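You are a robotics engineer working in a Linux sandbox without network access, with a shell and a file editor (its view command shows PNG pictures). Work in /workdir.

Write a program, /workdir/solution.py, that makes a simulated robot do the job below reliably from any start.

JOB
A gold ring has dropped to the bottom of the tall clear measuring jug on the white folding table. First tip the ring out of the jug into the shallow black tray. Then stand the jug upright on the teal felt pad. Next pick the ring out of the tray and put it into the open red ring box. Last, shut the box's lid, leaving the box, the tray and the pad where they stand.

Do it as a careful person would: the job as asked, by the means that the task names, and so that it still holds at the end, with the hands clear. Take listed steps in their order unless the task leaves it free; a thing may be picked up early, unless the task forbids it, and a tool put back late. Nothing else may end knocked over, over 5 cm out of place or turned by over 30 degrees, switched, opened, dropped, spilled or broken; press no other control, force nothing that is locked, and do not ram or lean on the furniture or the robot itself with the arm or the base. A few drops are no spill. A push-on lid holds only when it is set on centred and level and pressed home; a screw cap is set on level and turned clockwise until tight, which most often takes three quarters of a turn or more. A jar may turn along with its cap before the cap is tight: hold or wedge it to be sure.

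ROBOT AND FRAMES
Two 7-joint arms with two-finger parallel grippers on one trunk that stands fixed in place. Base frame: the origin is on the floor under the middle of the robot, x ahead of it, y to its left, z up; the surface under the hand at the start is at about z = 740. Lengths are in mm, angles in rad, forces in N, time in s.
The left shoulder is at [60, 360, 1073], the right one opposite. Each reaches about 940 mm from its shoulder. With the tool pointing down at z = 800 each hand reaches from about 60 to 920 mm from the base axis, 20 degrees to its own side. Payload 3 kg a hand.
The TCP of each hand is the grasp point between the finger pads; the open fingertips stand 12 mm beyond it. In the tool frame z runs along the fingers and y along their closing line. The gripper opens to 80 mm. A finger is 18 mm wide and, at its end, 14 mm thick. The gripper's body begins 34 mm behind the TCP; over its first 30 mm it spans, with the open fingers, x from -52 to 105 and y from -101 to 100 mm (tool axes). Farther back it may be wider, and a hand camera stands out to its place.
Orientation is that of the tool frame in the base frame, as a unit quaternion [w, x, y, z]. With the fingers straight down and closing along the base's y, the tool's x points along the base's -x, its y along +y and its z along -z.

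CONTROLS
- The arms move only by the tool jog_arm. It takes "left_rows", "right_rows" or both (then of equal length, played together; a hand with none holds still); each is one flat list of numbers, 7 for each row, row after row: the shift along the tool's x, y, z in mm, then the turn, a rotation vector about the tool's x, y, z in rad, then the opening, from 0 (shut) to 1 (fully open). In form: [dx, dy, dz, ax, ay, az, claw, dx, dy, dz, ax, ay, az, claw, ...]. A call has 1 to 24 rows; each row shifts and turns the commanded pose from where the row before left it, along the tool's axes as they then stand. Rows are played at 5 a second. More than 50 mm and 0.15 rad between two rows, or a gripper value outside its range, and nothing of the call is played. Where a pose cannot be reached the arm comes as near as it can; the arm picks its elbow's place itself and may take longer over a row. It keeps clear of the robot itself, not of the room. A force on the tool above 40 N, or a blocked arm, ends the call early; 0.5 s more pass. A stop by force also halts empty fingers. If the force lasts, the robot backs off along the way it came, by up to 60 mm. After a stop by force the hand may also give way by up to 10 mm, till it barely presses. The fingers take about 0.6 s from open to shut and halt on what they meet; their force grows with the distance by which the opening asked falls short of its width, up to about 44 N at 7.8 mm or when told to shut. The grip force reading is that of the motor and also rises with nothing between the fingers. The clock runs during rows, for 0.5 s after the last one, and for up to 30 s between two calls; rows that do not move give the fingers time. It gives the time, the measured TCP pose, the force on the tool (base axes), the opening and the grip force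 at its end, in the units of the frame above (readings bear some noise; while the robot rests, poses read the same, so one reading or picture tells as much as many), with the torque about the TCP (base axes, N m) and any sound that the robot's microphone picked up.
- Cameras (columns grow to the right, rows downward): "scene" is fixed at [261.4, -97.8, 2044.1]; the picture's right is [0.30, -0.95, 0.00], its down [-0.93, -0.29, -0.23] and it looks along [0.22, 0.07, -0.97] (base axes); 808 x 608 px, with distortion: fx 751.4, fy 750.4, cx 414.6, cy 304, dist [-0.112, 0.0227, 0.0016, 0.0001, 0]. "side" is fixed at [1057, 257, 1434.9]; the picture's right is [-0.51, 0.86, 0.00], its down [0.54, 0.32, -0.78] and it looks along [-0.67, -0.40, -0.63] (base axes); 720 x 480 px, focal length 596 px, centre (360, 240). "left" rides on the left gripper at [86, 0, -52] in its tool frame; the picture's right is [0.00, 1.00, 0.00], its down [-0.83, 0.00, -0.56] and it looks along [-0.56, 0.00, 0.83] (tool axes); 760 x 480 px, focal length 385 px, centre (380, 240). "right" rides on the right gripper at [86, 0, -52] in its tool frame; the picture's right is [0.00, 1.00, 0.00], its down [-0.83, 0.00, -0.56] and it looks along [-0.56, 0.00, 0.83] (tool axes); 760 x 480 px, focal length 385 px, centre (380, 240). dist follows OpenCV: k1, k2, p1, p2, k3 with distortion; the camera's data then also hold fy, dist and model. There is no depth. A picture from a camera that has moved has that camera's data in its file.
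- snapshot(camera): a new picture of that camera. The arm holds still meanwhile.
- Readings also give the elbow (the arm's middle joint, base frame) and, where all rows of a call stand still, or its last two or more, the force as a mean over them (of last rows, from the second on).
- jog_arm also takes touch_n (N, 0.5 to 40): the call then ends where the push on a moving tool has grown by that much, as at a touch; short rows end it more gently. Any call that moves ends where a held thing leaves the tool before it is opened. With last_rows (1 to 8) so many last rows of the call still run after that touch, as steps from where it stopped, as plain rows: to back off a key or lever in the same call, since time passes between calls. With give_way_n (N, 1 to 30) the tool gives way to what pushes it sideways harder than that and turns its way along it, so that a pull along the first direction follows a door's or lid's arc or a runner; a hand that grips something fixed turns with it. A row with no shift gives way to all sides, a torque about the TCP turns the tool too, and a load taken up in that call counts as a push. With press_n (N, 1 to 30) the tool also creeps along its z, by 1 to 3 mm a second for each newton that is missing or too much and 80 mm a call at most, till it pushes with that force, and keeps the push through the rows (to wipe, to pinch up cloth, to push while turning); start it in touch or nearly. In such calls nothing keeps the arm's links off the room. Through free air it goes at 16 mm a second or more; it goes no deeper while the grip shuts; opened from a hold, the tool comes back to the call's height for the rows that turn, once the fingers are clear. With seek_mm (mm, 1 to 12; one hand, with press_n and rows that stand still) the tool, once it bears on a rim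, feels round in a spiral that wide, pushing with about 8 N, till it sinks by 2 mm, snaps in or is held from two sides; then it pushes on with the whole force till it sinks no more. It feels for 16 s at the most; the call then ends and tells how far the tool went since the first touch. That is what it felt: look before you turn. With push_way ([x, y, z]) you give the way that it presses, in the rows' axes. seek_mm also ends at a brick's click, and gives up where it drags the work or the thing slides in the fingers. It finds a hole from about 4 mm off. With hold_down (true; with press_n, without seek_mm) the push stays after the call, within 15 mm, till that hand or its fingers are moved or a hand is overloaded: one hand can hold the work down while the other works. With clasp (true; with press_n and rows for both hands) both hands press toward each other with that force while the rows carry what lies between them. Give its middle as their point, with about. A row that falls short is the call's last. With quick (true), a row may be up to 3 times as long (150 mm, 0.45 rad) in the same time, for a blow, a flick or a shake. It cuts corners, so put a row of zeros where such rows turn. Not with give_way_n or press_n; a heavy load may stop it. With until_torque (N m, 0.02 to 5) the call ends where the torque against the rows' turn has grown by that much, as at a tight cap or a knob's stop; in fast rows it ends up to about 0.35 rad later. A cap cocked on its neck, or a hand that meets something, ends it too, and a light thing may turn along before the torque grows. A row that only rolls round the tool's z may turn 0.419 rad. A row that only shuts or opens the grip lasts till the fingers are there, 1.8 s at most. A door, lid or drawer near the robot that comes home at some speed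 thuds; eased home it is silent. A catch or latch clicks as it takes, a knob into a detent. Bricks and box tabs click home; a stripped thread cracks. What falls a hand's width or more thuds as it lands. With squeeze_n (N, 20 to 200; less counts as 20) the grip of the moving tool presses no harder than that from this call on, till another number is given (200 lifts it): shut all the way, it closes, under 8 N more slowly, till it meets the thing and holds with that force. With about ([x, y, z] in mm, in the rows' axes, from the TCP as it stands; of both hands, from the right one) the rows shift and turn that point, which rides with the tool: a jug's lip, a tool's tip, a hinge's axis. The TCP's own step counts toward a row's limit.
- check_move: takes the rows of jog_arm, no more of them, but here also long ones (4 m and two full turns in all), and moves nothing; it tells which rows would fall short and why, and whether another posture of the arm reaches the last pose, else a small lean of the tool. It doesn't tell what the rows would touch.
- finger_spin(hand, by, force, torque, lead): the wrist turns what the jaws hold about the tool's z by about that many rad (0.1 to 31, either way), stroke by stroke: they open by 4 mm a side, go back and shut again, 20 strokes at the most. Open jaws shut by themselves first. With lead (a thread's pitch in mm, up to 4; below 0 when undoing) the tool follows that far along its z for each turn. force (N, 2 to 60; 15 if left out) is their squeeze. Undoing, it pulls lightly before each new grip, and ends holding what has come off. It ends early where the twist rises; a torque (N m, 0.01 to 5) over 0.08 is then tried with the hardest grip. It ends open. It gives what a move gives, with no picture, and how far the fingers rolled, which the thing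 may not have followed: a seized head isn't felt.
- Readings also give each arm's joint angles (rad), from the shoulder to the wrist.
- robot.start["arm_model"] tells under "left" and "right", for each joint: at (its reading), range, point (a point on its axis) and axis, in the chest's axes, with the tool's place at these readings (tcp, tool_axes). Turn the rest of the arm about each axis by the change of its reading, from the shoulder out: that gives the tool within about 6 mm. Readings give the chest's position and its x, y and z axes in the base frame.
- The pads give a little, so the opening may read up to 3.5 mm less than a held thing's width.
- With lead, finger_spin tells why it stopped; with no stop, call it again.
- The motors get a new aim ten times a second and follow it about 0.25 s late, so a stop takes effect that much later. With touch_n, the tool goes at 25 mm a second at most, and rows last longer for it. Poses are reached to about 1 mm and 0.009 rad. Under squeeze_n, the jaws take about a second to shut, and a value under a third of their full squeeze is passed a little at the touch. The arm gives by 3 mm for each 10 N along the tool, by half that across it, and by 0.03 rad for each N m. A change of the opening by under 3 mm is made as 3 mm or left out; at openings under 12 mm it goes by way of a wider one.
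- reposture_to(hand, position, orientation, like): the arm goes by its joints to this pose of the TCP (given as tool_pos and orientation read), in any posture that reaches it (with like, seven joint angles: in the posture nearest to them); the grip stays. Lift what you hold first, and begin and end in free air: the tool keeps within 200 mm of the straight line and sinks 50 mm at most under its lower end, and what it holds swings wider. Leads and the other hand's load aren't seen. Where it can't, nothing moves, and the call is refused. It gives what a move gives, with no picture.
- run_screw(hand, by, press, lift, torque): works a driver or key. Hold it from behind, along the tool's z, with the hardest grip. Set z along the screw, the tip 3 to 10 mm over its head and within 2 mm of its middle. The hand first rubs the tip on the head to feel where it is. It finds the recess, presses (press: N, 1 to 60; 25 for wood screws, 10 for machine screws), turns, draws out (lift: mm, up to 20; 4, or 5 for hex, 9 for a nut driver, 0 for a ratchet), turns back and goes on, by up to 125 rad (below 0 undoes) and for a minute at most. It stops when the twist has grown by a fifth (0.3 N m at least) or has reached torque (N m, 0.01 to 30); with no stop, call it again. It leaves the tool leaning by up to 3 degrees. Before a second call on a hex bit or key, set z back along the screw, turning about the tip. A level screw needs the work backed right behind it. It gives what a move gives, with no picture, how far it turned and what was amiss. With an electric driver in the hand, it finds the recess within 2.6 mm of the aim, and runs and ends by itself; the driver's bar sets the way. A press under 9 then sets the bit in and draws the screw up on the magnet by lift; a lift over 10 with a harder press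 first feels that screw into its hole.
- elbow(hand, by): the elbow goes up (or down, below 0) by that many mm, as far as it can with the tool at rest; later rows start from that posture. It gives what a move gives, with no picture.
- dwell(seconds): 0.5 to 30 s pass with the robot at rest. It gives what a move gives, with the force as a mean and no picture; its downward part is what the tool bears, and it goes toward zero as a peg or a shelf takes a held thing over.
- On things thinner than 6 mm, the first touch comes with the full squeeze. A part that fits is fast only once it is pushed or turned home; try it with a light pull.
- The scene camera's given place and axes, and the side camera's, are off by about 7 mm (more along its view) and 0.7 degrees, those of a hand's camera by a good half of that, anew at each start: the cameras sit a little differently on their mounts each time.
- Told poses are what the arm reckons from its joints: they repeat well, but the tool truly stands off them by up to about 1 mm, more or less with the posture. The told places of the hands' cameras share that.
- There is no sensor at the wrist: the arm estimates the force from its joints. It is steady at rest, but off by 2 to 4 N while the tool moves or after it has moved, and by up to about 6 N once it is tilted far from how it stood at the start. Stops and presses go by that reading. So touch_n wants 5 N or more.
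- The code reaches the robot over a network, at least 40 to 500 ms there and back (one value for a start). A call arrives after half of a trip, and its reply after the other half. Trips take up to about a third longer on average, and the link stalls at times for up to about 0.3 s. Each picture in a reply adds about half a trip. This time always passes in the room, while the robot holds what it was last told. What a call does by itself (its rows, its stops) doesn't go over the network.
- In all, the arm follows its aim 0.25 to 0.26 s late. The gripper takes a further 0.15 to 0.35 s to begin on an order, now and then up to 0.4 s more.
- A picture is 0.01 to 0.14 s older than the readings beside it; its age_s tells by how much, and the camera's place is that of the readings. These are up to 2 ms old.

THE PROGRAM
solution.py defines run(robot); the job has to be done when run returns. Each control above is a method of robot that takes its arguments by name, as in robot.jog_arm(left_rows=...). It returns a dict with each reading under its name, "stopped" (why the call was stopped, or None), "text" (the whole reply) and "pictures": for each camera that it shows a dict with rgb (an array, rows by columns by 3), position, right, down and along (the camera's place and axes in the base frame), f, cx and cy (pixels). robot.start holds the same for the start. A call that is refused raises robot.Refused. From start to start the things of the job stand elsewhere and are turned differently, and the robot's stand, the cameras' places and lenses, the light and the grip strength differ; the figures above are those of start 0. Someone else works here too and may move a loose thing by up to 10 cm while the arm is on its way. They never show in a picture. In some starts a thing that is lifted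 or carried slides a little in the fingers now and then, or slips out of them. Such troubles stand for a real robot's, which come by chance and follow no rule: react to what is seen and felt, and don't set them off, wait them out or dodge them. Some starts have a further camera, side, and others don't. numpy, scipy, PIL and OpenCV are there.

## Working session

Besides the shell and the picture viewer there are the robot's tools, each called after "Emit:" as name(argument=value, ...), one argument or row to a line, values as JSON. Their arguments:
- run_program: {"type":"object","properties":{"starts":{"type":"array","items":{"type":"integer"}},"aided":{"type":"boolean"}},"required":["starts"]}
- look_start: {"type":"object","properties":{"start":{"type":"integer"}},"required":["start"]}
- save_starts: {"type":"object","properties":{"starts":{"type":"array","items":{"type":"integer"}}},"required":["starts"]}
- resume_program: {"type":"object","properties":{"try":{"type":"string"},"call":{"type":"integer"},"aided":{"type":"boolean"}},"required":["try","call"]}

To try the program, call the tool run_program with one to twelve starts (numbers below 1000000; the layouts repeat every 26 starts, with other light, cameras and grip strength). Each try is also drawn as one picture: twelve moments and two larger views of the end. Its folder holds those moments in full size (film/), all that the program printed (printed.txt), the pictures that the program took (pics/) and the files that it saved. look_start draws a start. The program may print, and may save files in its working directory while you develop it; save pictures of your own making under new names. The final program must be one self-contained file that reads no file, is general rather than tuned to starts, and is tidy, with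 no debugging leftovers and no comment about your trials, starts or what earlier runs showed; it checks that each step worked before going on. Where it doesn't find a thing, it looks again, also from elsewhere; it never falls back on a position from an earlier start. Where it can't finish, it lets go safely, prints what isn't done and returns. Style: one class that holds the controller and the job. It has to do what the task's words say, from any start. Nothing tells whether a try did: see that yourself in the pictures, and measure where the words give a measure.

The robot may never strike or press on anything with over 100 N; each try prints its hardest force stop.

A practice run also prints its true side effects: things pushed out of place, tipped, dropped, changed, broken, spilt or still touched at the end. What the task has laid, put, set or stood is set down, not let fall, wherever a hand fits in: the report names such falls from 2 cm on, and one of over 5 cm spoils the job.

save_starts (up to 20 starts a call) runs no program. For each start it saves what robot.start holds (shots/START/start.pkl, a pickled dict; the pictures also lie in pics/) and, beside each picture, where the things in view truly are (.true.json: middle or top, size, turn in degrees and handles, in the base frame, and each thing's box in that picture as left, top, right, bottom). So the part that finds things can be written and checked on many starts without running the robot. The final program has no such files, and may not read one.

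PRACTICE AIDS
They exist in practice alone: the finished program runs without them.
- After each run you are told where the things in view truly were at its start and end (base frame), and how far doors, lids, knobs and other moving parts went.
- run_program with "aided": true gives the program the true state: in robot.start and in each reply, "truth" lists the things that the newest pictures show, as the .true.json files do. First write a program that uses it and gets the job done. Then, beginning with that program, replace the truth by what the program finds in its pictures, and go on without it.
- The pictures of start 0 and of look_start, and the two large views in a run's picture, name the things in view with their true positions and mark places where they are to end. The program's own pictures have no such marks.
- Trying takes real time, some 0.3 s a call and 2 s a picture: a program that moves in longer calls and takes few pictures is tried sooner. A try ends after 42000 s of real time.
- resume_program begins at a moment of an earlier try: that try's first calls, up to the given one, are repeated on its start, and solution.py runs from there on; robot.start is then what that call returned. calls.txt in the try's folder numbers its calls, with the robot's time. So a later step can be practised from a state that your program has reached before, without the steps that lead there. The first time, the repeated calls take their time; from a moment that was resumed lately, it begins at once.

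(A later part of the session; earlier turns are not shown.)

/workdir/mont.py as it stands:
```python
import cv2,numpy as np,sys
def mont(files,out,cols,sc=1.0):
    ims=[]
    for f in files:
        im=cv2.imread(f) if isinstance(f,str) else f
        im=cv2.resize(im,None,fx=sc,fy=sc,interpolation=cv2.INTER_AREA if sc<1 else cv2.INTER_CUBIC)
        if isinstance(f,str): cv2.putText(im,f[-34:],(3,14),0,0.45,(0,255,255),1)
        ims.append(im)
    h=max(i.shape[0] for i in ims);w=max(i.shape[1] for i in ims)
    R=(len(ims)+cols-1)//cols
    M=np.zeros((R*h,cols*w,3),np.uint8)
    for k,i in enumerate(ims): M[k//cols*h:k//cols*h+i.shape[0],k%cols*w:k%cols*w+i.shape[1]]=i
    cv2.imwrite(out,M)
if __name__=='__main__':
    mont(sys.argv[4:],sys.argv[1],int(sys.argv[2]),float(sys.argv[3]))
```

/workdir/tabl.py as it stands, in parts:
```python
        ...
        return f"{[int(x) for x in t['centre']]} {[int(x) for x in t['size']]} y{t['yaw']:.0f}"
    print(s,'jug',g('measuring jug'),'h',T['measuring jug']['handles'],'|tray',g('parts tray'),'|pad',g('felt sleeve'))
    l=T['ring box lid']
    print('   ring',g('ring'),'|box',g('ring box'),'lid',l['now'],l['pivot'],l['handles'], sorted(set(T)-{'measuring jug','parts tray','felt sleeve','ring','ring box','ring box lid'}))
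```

View /workdir/v/a.png

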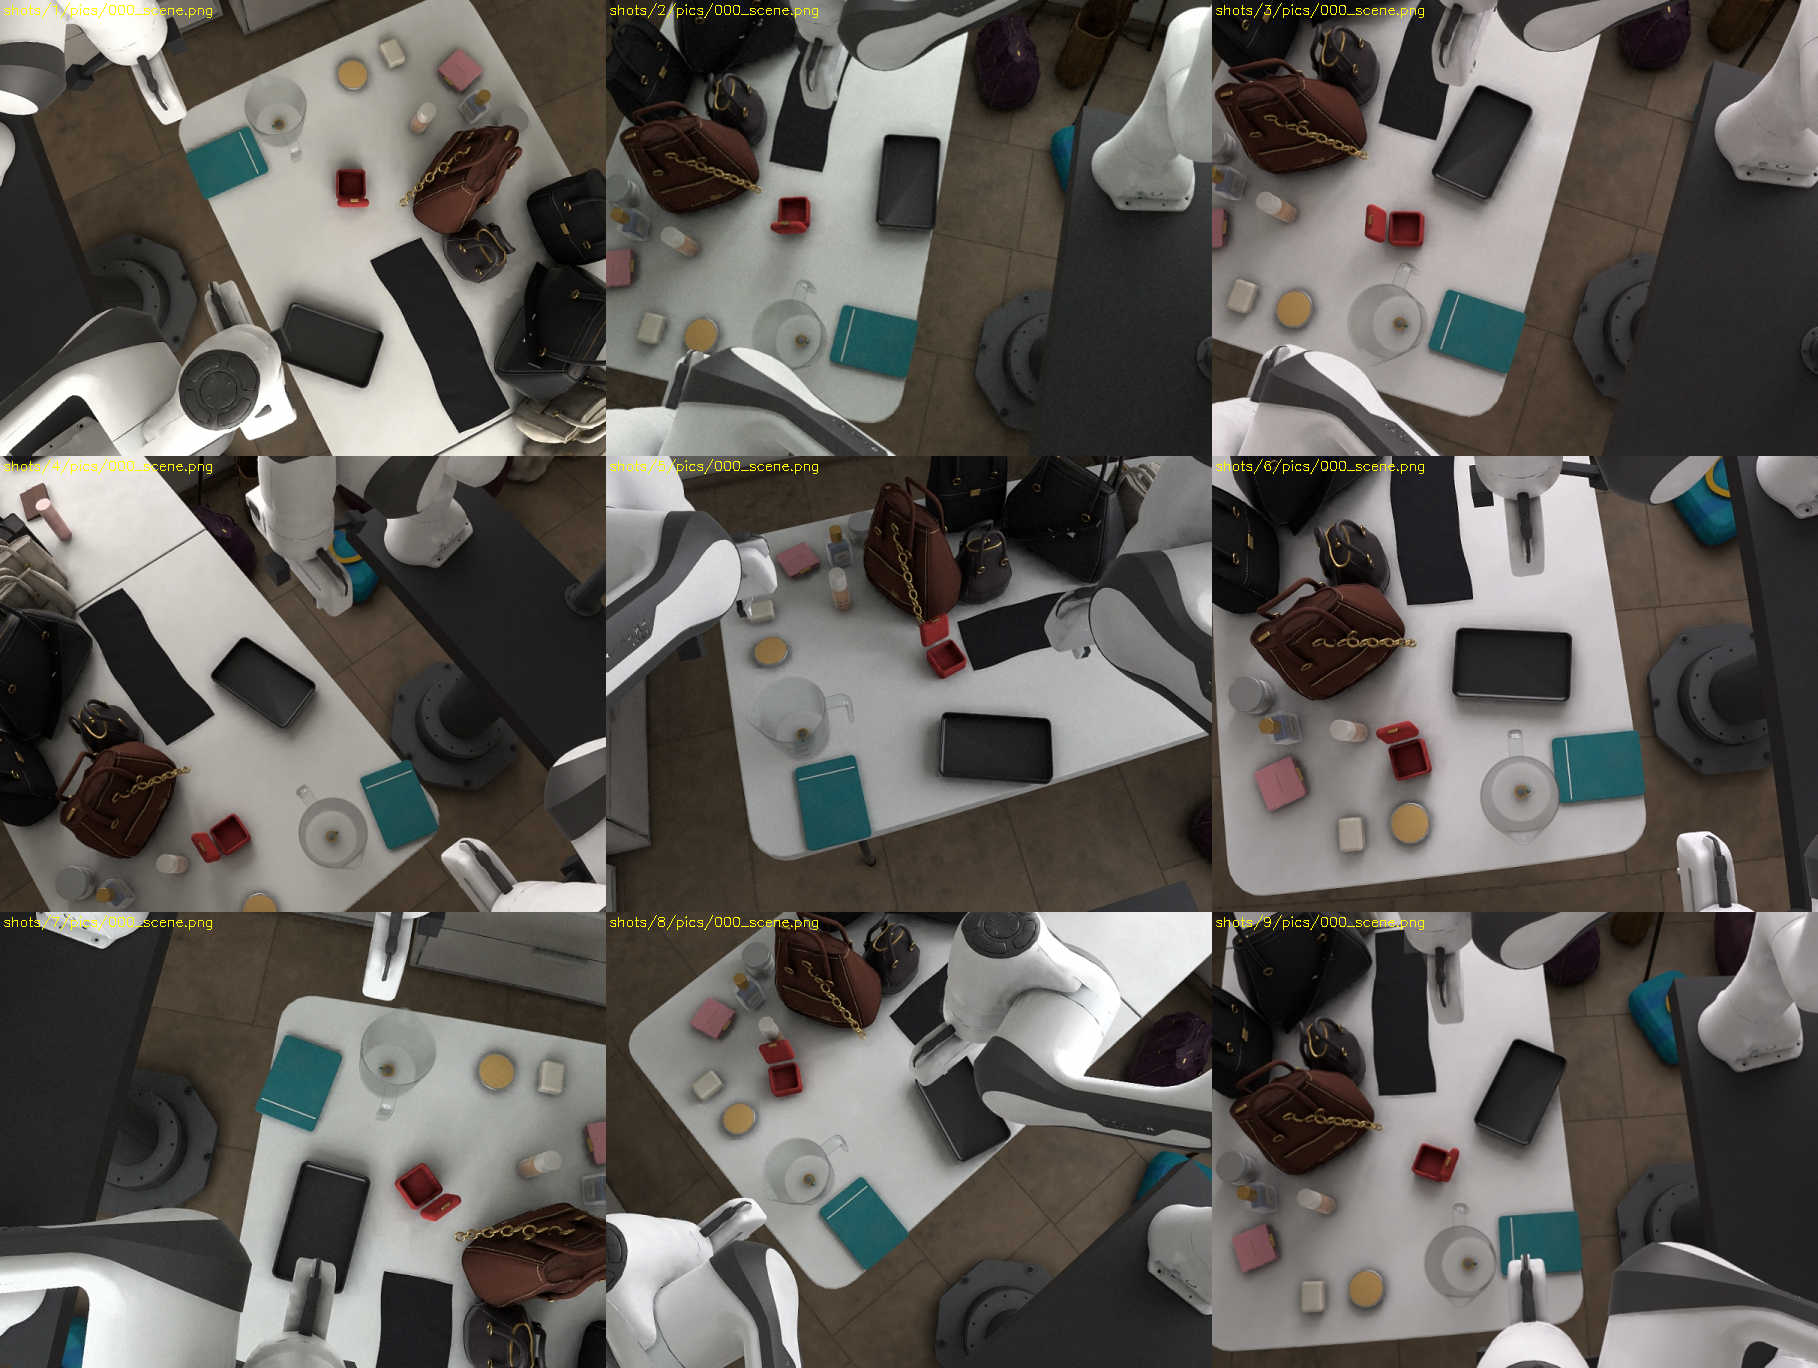

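View /workdir/v/b.png

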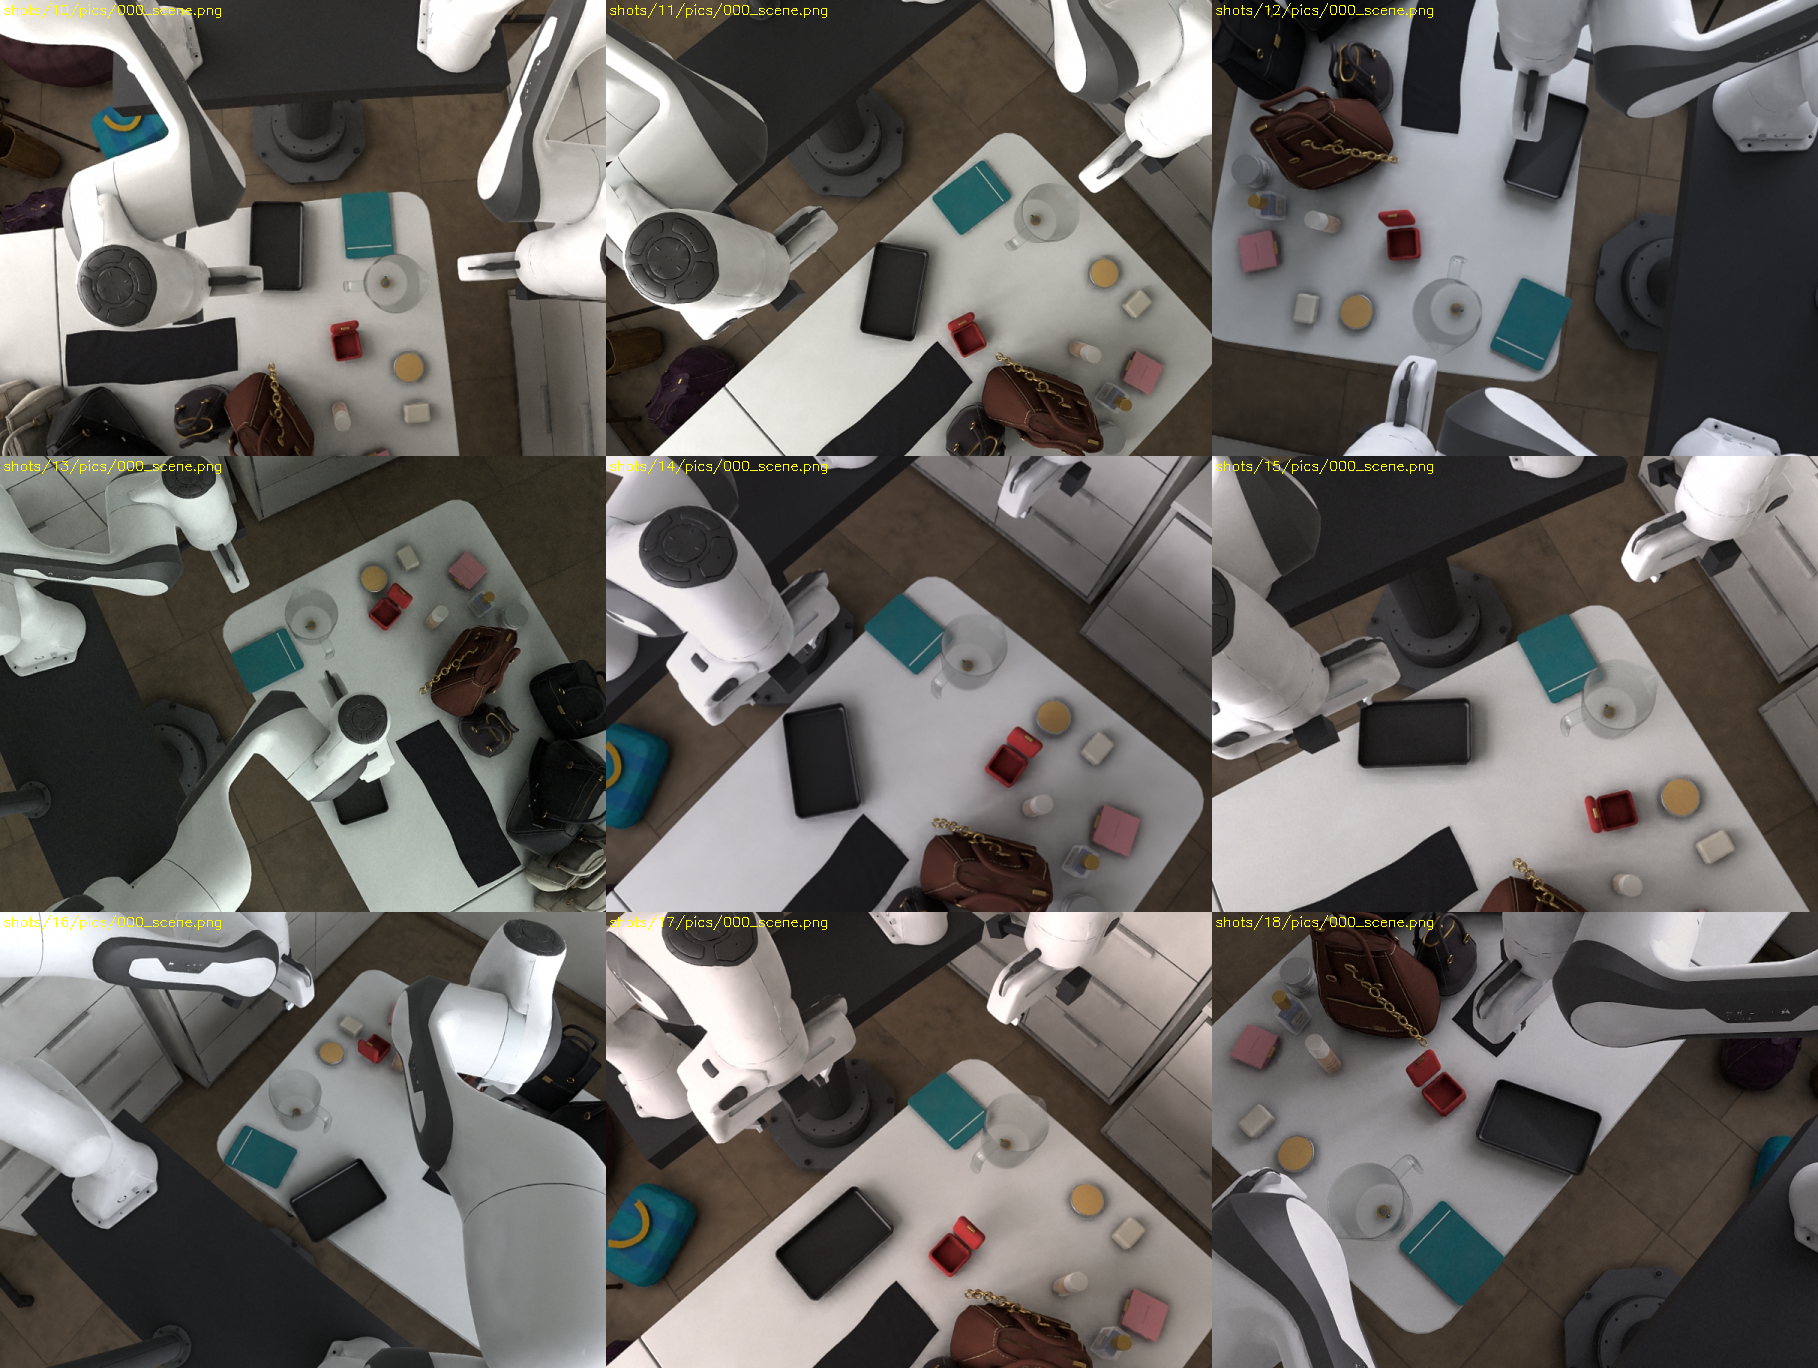

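View /workdir/v/c.png

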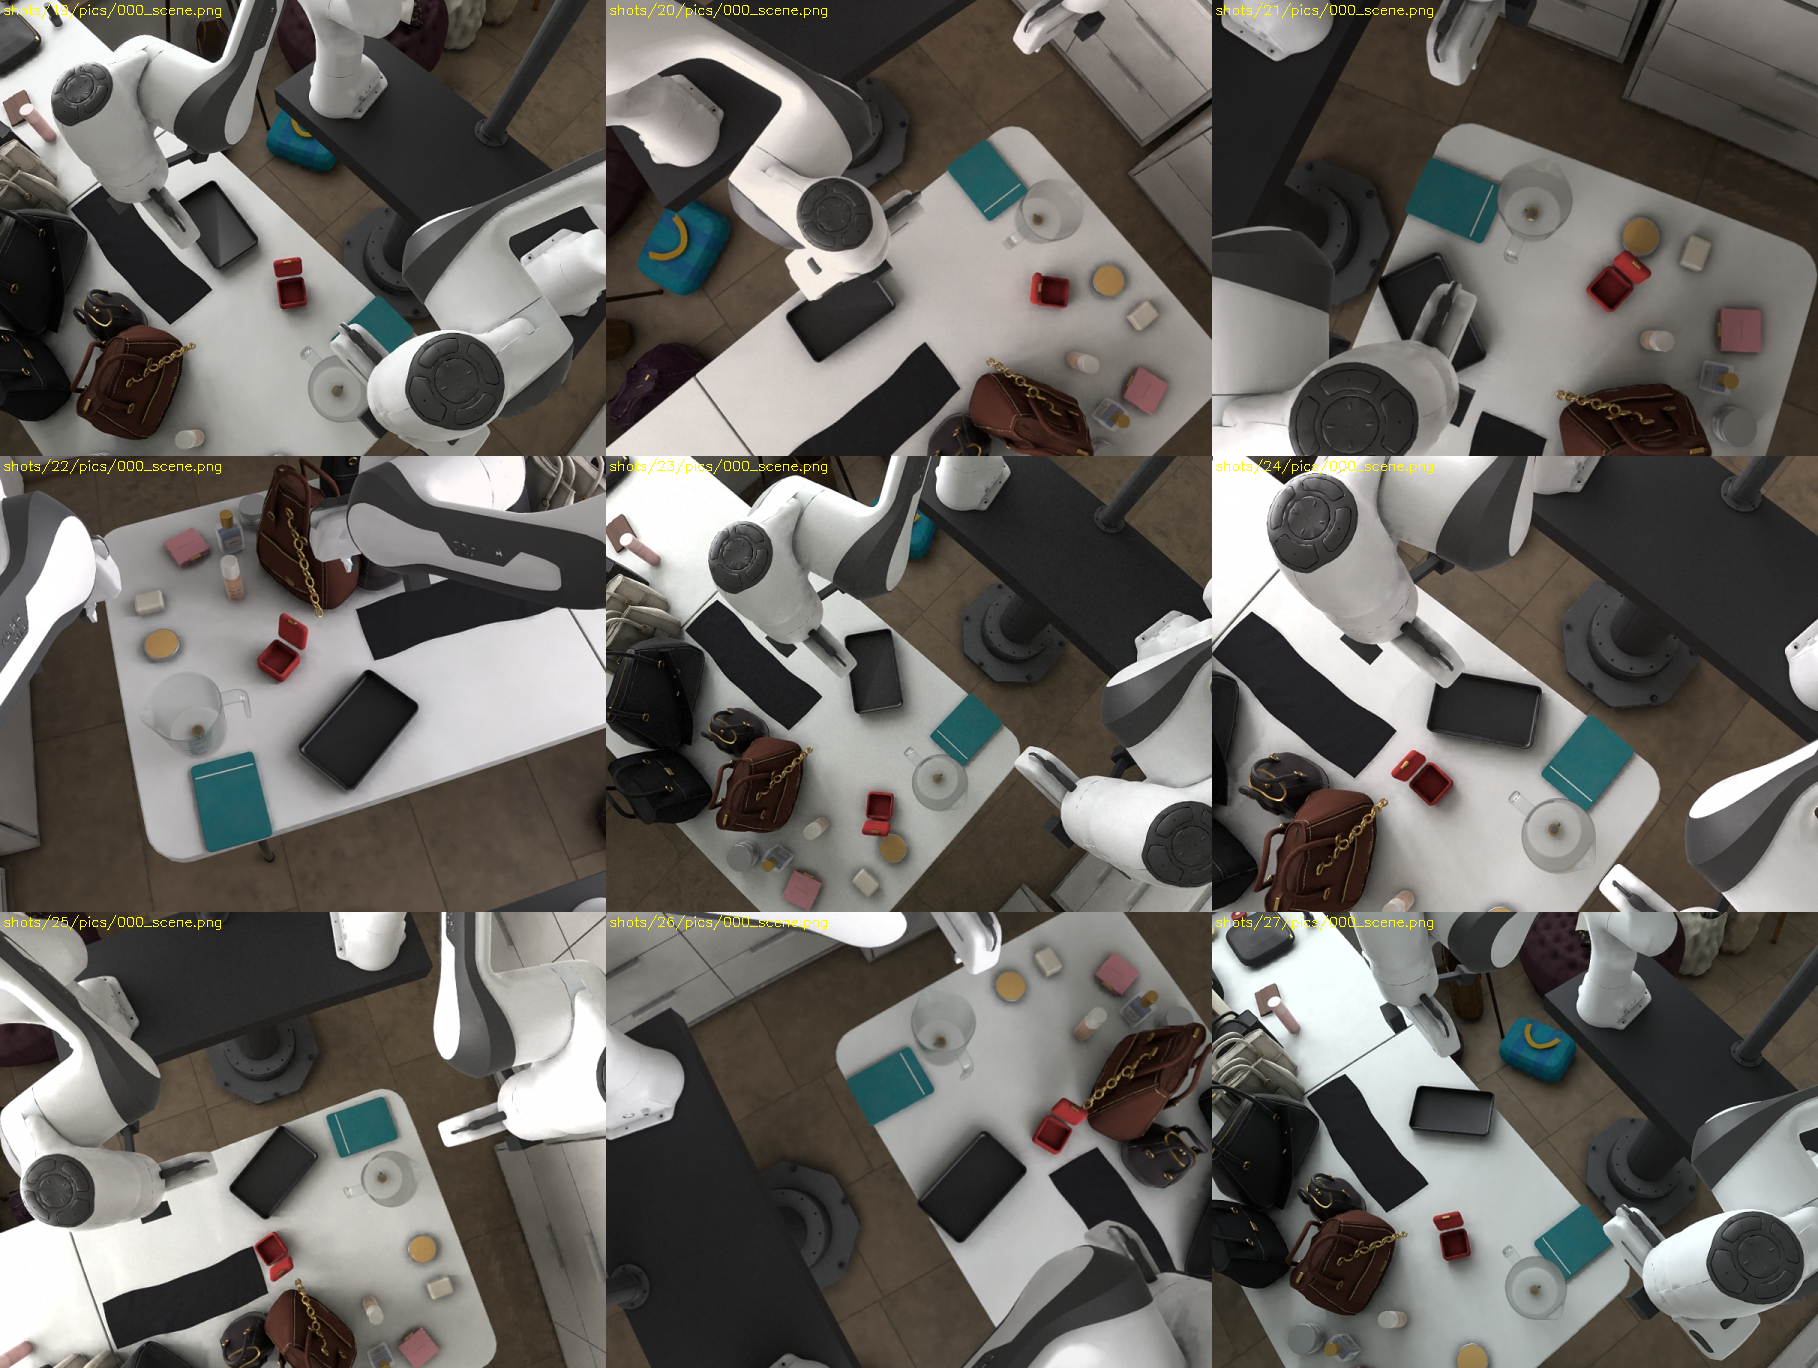

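```bash
cd /workdir; cat > crops.py <<'E'
import json,cv2,sys,glob
from mont import mont
def crops(name,cams,starts,out,n=24,sz=300,minsz=40):
    L=[]
    for s in starts:
        for c in cams:
            try: T=json.load(open(f'shots/{s}/pics/000_{c}.true.json'))['things']
            except: continue
            for t in T:
                if t['name']==name:
                    l,tp,r,b=t['box']; im=cv2.imread(f'shots/{s}/pics/000_{c}.png')
                    if l<=1 or tp<=1 or r>=im.shape[1]-2 or b>=im.shape[0]-2: continue
                    L.append((max(r-l,b-tp),s,c,im,(l+r)//2,(tp+b)//2))
    L.sort(key=lambda x:-x[0]); ims=[]
    for d,s,c,im,u,v in L[:n]:
        h=int(max(d*(0.6 if name!='ring box' else 1.1),minsz/2))
        cr=cv2.getRectSubPix(im,(2*h,2*h),(u,v)); cr=cv2.resize(cr,(sz,sz),interpolation=cv2.INTER_CUBIC)
        cv2.putText(cr,f'{s} {c}',(3,14),0,0.5,(0,255,255),1); ims.append(cr)
    mont(ims,out,4 if sz>300 else 6)
crops('measuring jug',['side','left','right'],range(40),'v/a.png',12,400)
crops('ring box',['side','left','right'],range(40),'v/b.png',12,400)
E
python3 crops.py
```

```text
Traceback (most recent call last):
  File "/workdir/crops.py", line 21, in <module>
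    crops('ring box',['side','left','right'],range(40),'v/b.png',12,400)
    ~~~~~^^^^^^^^^^^^^^^^^^^^^^^^^^^^^^^^^^^^^^^^^^^^^^^^^^^^^^^^^^^^^^^
  File "/workdir/crops.py", line 11, in crops
    l,tp,r,b=t['box']; im=cv2.imread(f'shots/{s}/pics/000_{c}.png')
             ~^^^^^^^
KeyError: 'box'
```

View /workdir/v/a.png

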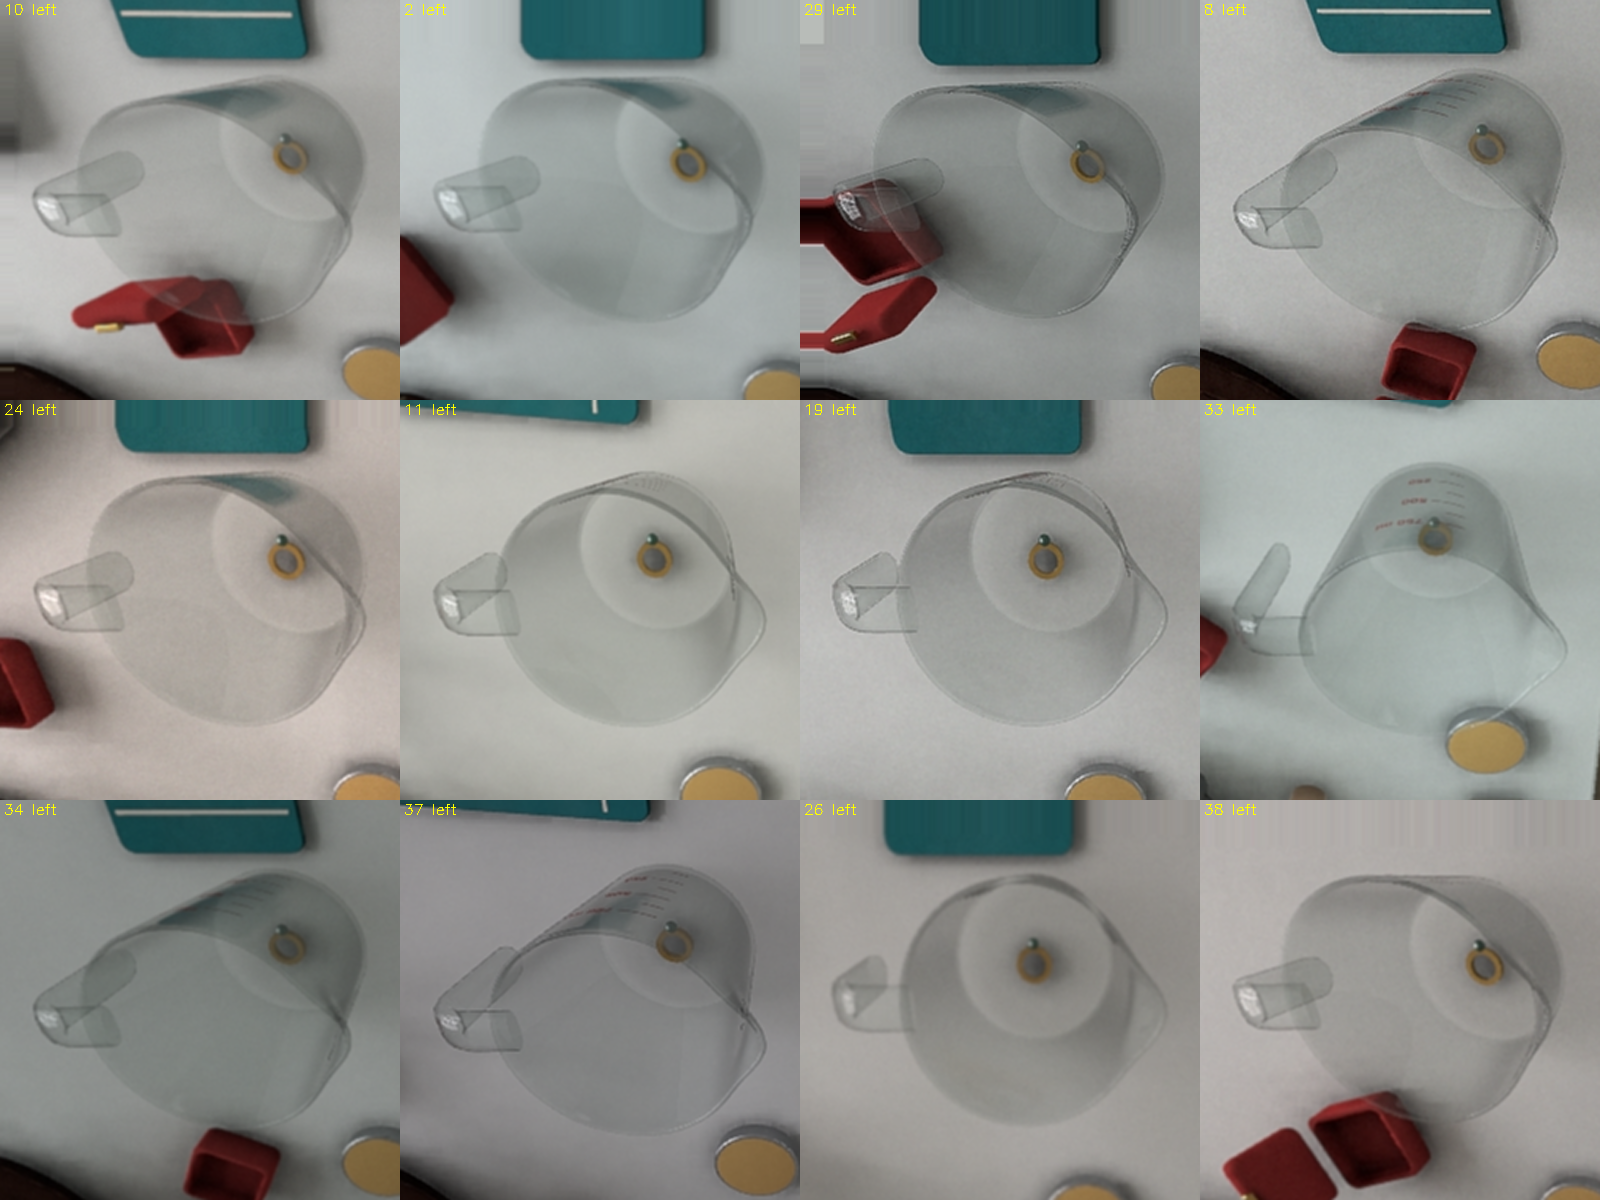

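View /workdir/v/b.png

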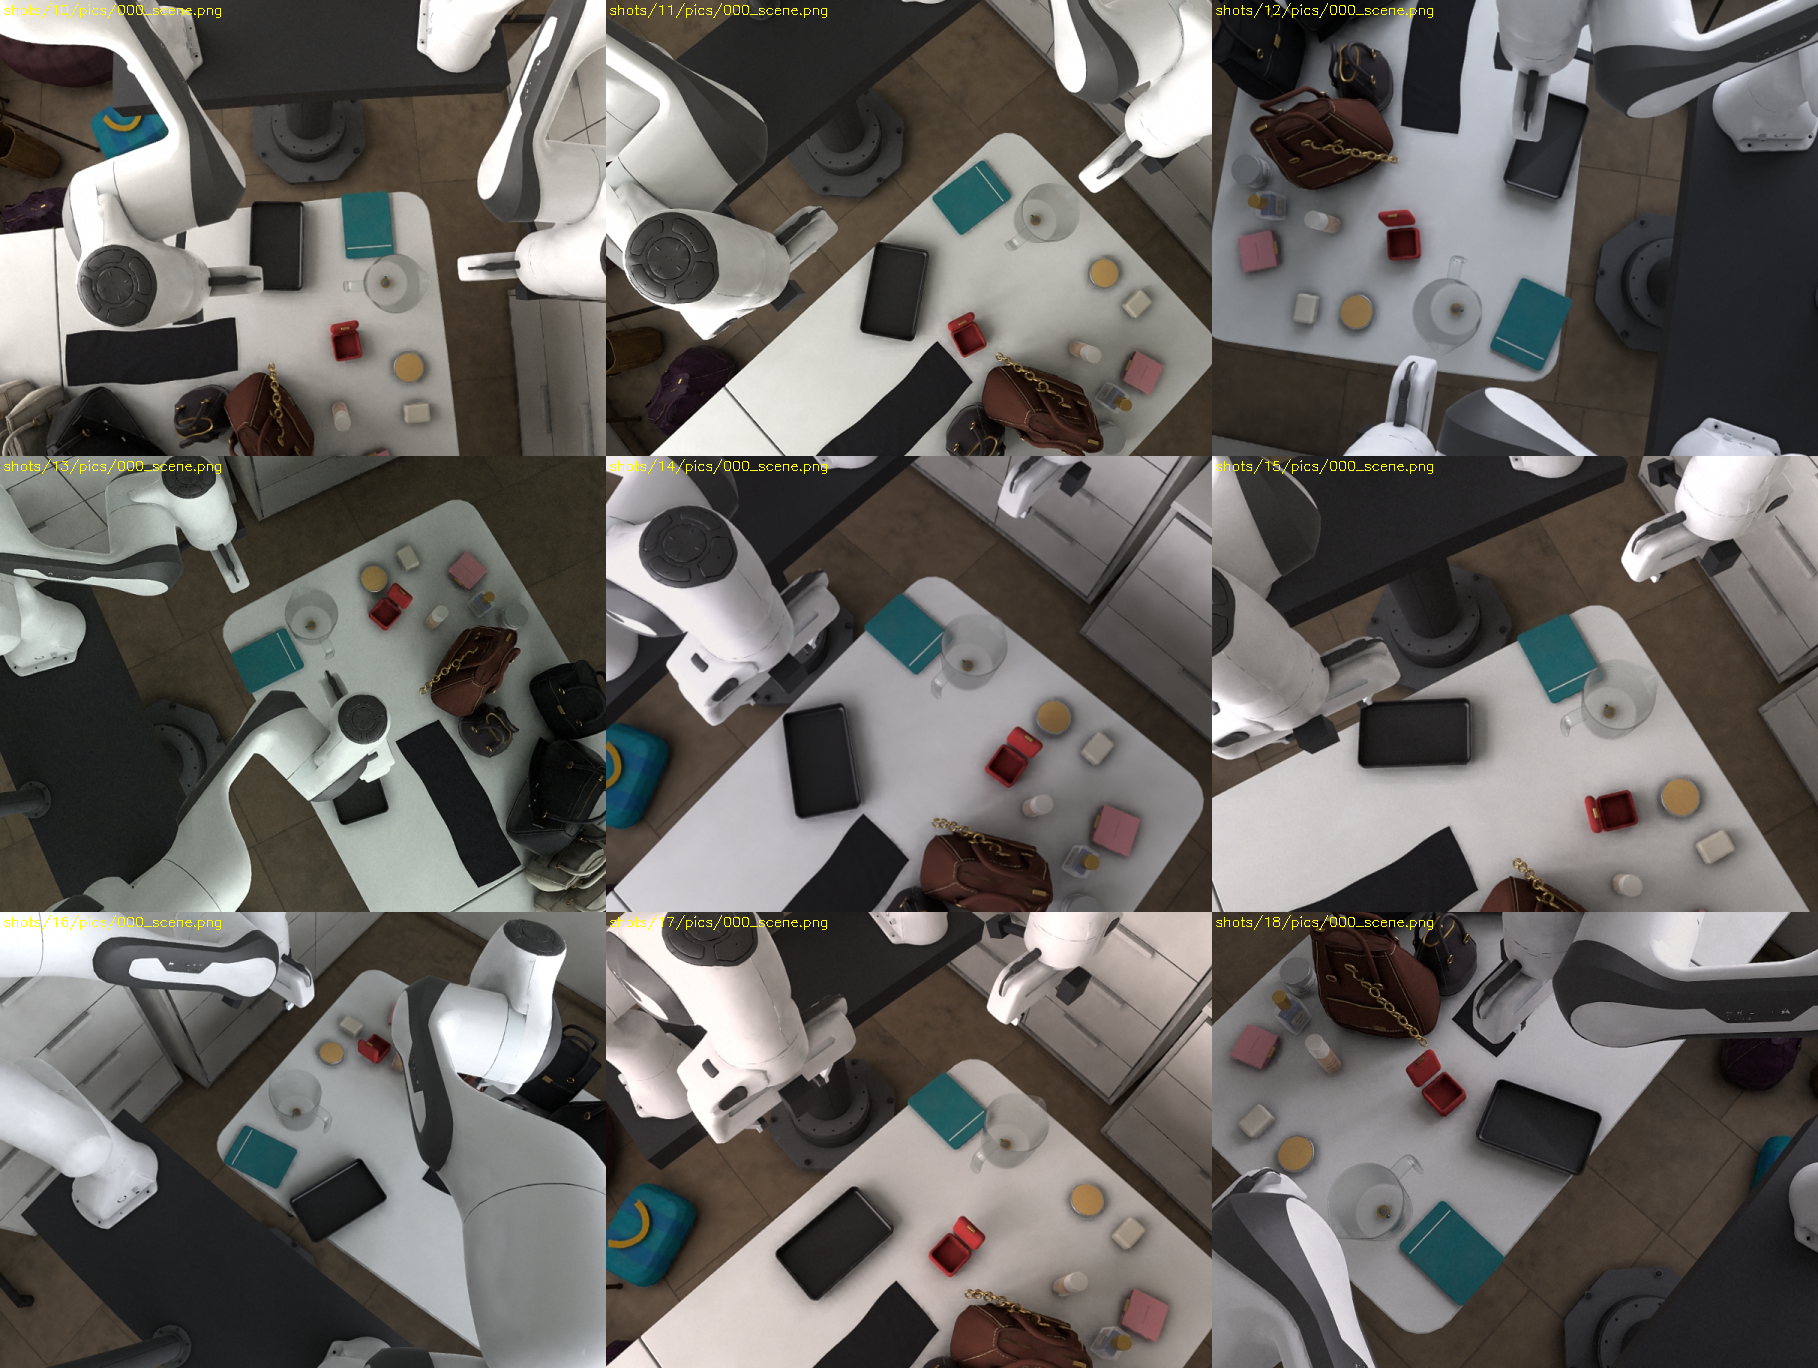

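```bash
cd /workdir; sed -i "s/if t\['name'\]==name:/if t['name']==name and 'box' in t:/" crops.py; sed -i "s/^crops('measuring jug'.*/crops('measuring jug',['side'],range(40),'v\/a.png',8,400)/; s/'v\/b.png',12,400/'v\/b.png',12,320/" crops.py; python3 crops.py; cat shots/16/pics/000_right.true.json | python3 -m json.tool --compact | head -c 5000; python3 - <<'E'
import pickle
for s in range(26):
    d=pickle.load(open(f'/workdir/shots/{s}/start.pkl','rb'))
    print(s,d['left_tool_pos'],d['right_tool_pos'],d['left_orientation'],d['right_orientation'],d['chest position'],list(d['pictures']), d['pictures']['left']['f'],d['pictures']['right']['f'],d['pictures']['scene']['f'],d['pictures']['scene']['position'])
E
```

```text
{"time_s":0.0,"things":[{"name":"measuring jug","centre":[430.0,115.0,800.0],"size":[173.0,120.0,120.0],"yaw":-90.0,"tilt":0,"foot_top_z":[740.0,860.0],"handles":[[430.0,35.0,806.0]],"box":[654,0,760,24]},{"name":"parts tray","centre":[314.0,-87.0,752.0],"size":[200.0,120.0,25.0],"yaw":160.0,"tilt":0,"foot_top_z":[740.0,765.0]},{"name":"felt sleeve","centre":[286.0,127.0,743.0],"size":[110.0,150.0,6.0],"yaw":12.0,"tilt":0,"foot_top_z":[740.0,746.0]},{"name":"ring","centre":[427.0,130.0,748.0],"size":[24.0,26.0,8.0],"yaw":-90.0,"tilt":0,"foot_top_z":[744.0,751.0]},{"name":"ring box","centre":[703.0,79.0,754.0],"size":[60.0,60.0,28.0],"yaw":88.0,"tilt":0,"foot_top_z":[740.0,768.0],"box":[517,191,579,244]},{"name":"ring box lid","centre":[658.0,80.0,798.0],"handles":[[656.0,80.0,831.0]],"moves":"turns","axis":[-0.03,-1.0,0.0],"pivot":[672.0,80.0,768.0],"now":100.0,"shut_open":[0.0,100.0],"box":[538,187,617,220]},{"name":"suede bag","centre":[706.0,-141.0,879.0],"size":[211.0,137.0,278.0],"yaw":-150.0,"tilt":0,"foot_top_z":[740.0,1018.0],"box":[269,124,445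,455]},{"name":"open wax tin","centre":[620.0,165.0,747.0],"size":[68.0,68.0,14.0],"yaw":-90.0,"tilt":0,"foot_top_z":[740.0,754.0],"box":[606,116,678,179]},{"name":"foundation bottle cap","centre":[700.0,5.0,828.0],"size":[32.0,32.0,36.0],"yaw":-90.0,"tilt":0,"foot_top_z":[810.0,846.0],"box":[485,230,525,274]},{"name":"wax sponge","centre":[720.0,175.0,753.0],"corners":[[738.0,150.0,759.0],[738.0,200.0,746.0],[702.0,200.0,759.0],[702.0,150.0,759.0]],"top_z":765.0,"box":[593,210,652,245]},{"name":"round bag","centre":[680.0,-286.0,829.0],"size":[121.0,105.0,179.0],"yaw":-80.0,"tilt":0,"foot_top_z":[740.0,919.0],"box":[151,157,285,313]},{"name":"foundation bottle","centre":[700.0,5.0,787.0],"size":[32.0,32.0,95.0],"yaw":-90.0,"tilt":0,"foot_top_z":[740.0,835.0],"box":[472,199,513,246]},{"name":"perfume bottle cap","centre":[820.0,-12.0,827.0],"size":[25.0,25.0,29.0],"yaw":-80.0,"tilt":0,"foot_top_z":[812.0,841.0],"box":[460,315,486,347]},{"name":"perfume bottle","centre":[820.0,-12.0,785.0],"size":[50.0,32.0,90.0],"yaw":-80.0,"tilt":0,"foot_top_z":[740.0,830.0],"box":[443,275,489,330]}]}
0 [614.9, 180.7, 1134.2] [570.9, -282.6, 1041.6] [0.0, 0.0, 1.0, 0.0] [0.001, -0.001, 1.0, 0.0] [-0.1, 0.0, 1073.1] ['scene', 'right', 'left', 'side'] 385.3 385.3 751.4 [ 261.4  -97.8 2044.1]
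1 [528.2, 156.2, 1114.9] [490.1, -259.5, 1059.4] [0.0, 0.0, 1.0, 0.0] [0.0, 0.0, 1.0, 0.0] [-0.3, 0.0, 1073.0] ['scene', 'right', 'left', 'side'] 385.3 385.3 672.6 [ 602.2 -207.2 1780.7]
2 [633.9, 285.1, 1089.4] [617.2, -271.1, 1054.6] [0.0, 0.0, 1.0, 0.0] [0.0, -0.001, 1.0, 0.0] [-0.1, 0.0, 1073.2] ['scene', 'right', 'left', 'side'] 385.3 385.3 691.1 [ 399.   162.5 1731.4]
3 [609.2, 329.6, 1040.9] [536.0, -216.7, 1094.0] [-0.001, 0.0, 1.0, 0.0] [-0.001, 0.003, 1.0, 0.001] [-0.1, 0.0, 1073.0] ['scene', 'right', 'left', 'side'] 385.3 385.3 751.4 [ 369.5  145.5 1759.2]
4 [554.0, 282.3, 1132.5] [463.3, -238.4, 1098.3] [0.0, 0.001, 1.0, 0.0] [0.0, 0.0, 1.0, 0.0] [-0.2, -0.1, 1073.0] ['scene', 'right', 'left', 'side'] 385.3 385.3 678.6 [ 691.1  111.9 1752.3]
5 [615.1, 131.9, 1098.2] [446.3, -353.8, 1107.5] [0.0, 0.0, 1.0, 0.0] [0.001, 0.0, 1.0, 0.0] [0.2, 0.0, 1073.0] ['scene', 'right', 'left', 'side'] 385.3 385.3 708.2 [ 169.9  -26.7 1661.5]
6 [450.6, 319.6, 1073.0] [595.4, -170.4, 1077.1] [0.0, 0.0, 1.0, 0.0] [0.0, 0.0, 1.0, 0.0] [0.0, -0.1, 1073.0] ['scene', 'right', 'left', 'side'] 385.3 385.3 751.4 [ 615.2  137.1 1708.1]
7 [569.2, 175.5, 1096.5] [556.6, -305.0, 1117.3] [0.0, 0.0, 1.0, 0.0] [0.0, -0.001, 1.0, 0.0] [0.0, 0.2, 1073.0] ['scene', 'right', 'left', 'side'] 385.3 385.3 751.4 [ 541.7 -191.6 1697.9]
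8 [560.8, 278.1, 1046.2] [560.1, -185.8, 1075.4] [0.0, 0.0, 1.0, 0.0] [0.001, 0.001, 1.0, 0.0] [0.0, -0.1, 1073.0] ['scene', 'right', 'left', 'side'] 385.3 385.3 694.4 [ 394.2   57.3 1755.3]
9 [519.6, 193.8, 1129.3] [596.9, -307.3, 1087.0] [0.0, 0.001, 1.0, 0.0] [0.0, 0.0, 1.0, 0.0] [0.1, -0.0, 1073.1] ['scene', 'right', 'left', 'side'] 385.3 385.3 694.3 [ 508.7  112.7 1719.7]
10 [611.7, 282.6, 1042.4] [605.9, -206.2, 1088.4] [0.0, 0.001, 1.0, 0.0] [0.0, 0.0, 1.0, 0.0] [-0.1, 0.3, 1073.0] ['scene', 'right', 'left', 'side'] 385.3 385.3 583.3 [ 610.9  -47.7 1726.3]
11 [663.6, 201.2, 1088.1] [476.1, -296.9, 1131.9] [0.0, 0.0, 1.0, 0.0] [0.0, 0.0, 1.0, 0.0] [0.2, -0.1, 1073.0] ['scene', 'right', 'left', 'side'] 385.3 385.3 596.0 [ 609.  -161.5 1730.2]
12 [558.0, 257.6, 1117.4] [480.3, -216.1, 1094.9] [0.0, 0.0, 1.0, 0.0] [-0.001, 0.0, 1.0, 0.0] [-0.1, 0.0, 1073.0] ['scene', 'right', 'left', 'side'] 385.3 385.3 699.1 [ 442.1   53.4 1750.6]
13 [507.3, 204.7, 1114.5] [574.0, -189.0, 1047.0] [0.0, -0.001, 1.0, -0.002] [0.0, 0.0, 1.0, 0.0] [0.1, 0.1, 1072.8] ['scene', 'right', 'left', 'side'] 385.3 385.3 751.4 [ 491.6 -203.8 2102.4]
14 [574.2, 323.3, 1057.8] [522.6, -154.7, 1106.4] [0.0, 0.0, 1.0, 0.0] [0.0, 0.001, 1.0, 0.0] [-0.1, 0.0, 1072.9] ['scene', 'right', 'left', 'side'] 385.3 385.3 693.6 [ 794.7 -194.3 1718.7]
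15 [556.8, 285.6, 1097.2] [552.9, -205.1, 1121.8] [0.0, 0.0, 1.0, 0.001] [0.0, -0.001, 1.0, 0.0] [0.1, 0.1, 1073.1] ['scene', 'right', 'left', 'side'] 385.3 385.3 751.4 [ 800.9  -70.9 1722.2]
16 [505.2, 248.1, 1045.8] [543.8, -132.7, 1109.2] [0.0, 0.0, 1.0, 0.0] [-0.002, 0.002, 1.0, 0.0] [0.1, 0.0, 1073.1] ['scene', 'right', 'left', 'side'] 385.3 385.3 561.3 [ 119.1 -158.9 1720.9]
17 [562.9, 122.9, 1118.7] [469.6, -240.7, 1135.8] [0.0, 0.0, 1.0, 0.0] [0.0, 0.0, 1.0, 0.0] [0.0, -0.1, 1073.2] ['scene', 'right', 'left', 'side'] 385.3 385.3 665.9 [ 780.7 -310.5 1671.9]
18 [584.6, 293.2, 1143.6] [576.5, -154.6, 1097.9] [0.0, 0.0, 1.0, 0.0] [-0.001, 0.0, 1.0, 0.0] [-0.0, -0.0, 1072.9] ['scene', 'right', 'left', 'side'] 385.3 385.3 745.9 [ 353.   123.6 1707.4]
19 [564.6, 232.0, 1104.7] [622.7, -201.5, 1087.5] [0.001, 0.001, 1.0, 0.0] [0.0, 0.0, 1.0, 0.0] [0.1, 0.0, 1073.2] ['scene', 'right', 'left', 'side'] 385.3 385.3 608.6 [ 661.9  176.2 1726.5]
20 [454.8, 273.2, 1047.5] [553.8, -196.6, 1041.9] [0.0, 0.0, 1.0, 0.0] [0.0, 0.0, 1.0, 0.0] [-0.1, 0.1, 1072.8] ['scene', 'right', 'left', 'side'] 385.3 385.3 662.4 [ 666.7 -188.7 1775.3]
21 [519.3, 283.5, 1143.0] [616.6, -101.4, 1108.7] [0.0, 0.0, 1.0, 0.0] [0.0, 0.0, 1.0, 0.0] [-0.1, -0.0, 1073.1] ['scene', 'right', 'left', 'side'] 385.3 385.3 751.4 [ 684.7  -20.5 1729.1]
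22 [599.4, 282.4, 1123.1] [629.0, -145.2, 1061.4] [0.0, 0.0, 1.0, 0.0] [0.0, 0.001, 1.0, 0.0] [-0.1, 0.2, 1073.0] ['scene', 'right', 'left', 'side'] 385.3 385.3 738.6 [ 190.9   78.7 1664.1]
23 [570.4, 253.9, 1135.3] [649.2, -206.6, 1094.2] [-0.001, -0.001, 1.0, -0.001] [0.0, 0.001, 1.0, 0.0] [0.0, 0.1, 1073.2] ['scene', 'right', 'left', 'side'] 385.3 385.3 533.8 [ 661.8   48.6 1732.5]
24 [621.6, 266.9, 1090.9] [564.5, -197.7, 1108.8] [0.0, 0.0, 1.0, 0.0] [0.0, -0.001, 1.0, 0.0] [0.2, -0.0, 1073.1] ['scene', 'right', 'left', 'side'] 385.3 385.3 689.3 [ 607.8   34.6 1719.9]
25 [571.8, 306.9, 1135.2] [502.4, -207.7, 1087.6] [0.0, -0.001, 1.0, -0.001] [0.0, 0.0, 1.0, 0.0] [-0.0, 0.1, 1072.9] ['scene', 'right', 'left', 'side'] 385.3 385.3 555.3 [ 560.4   15.7 1745.5]
```

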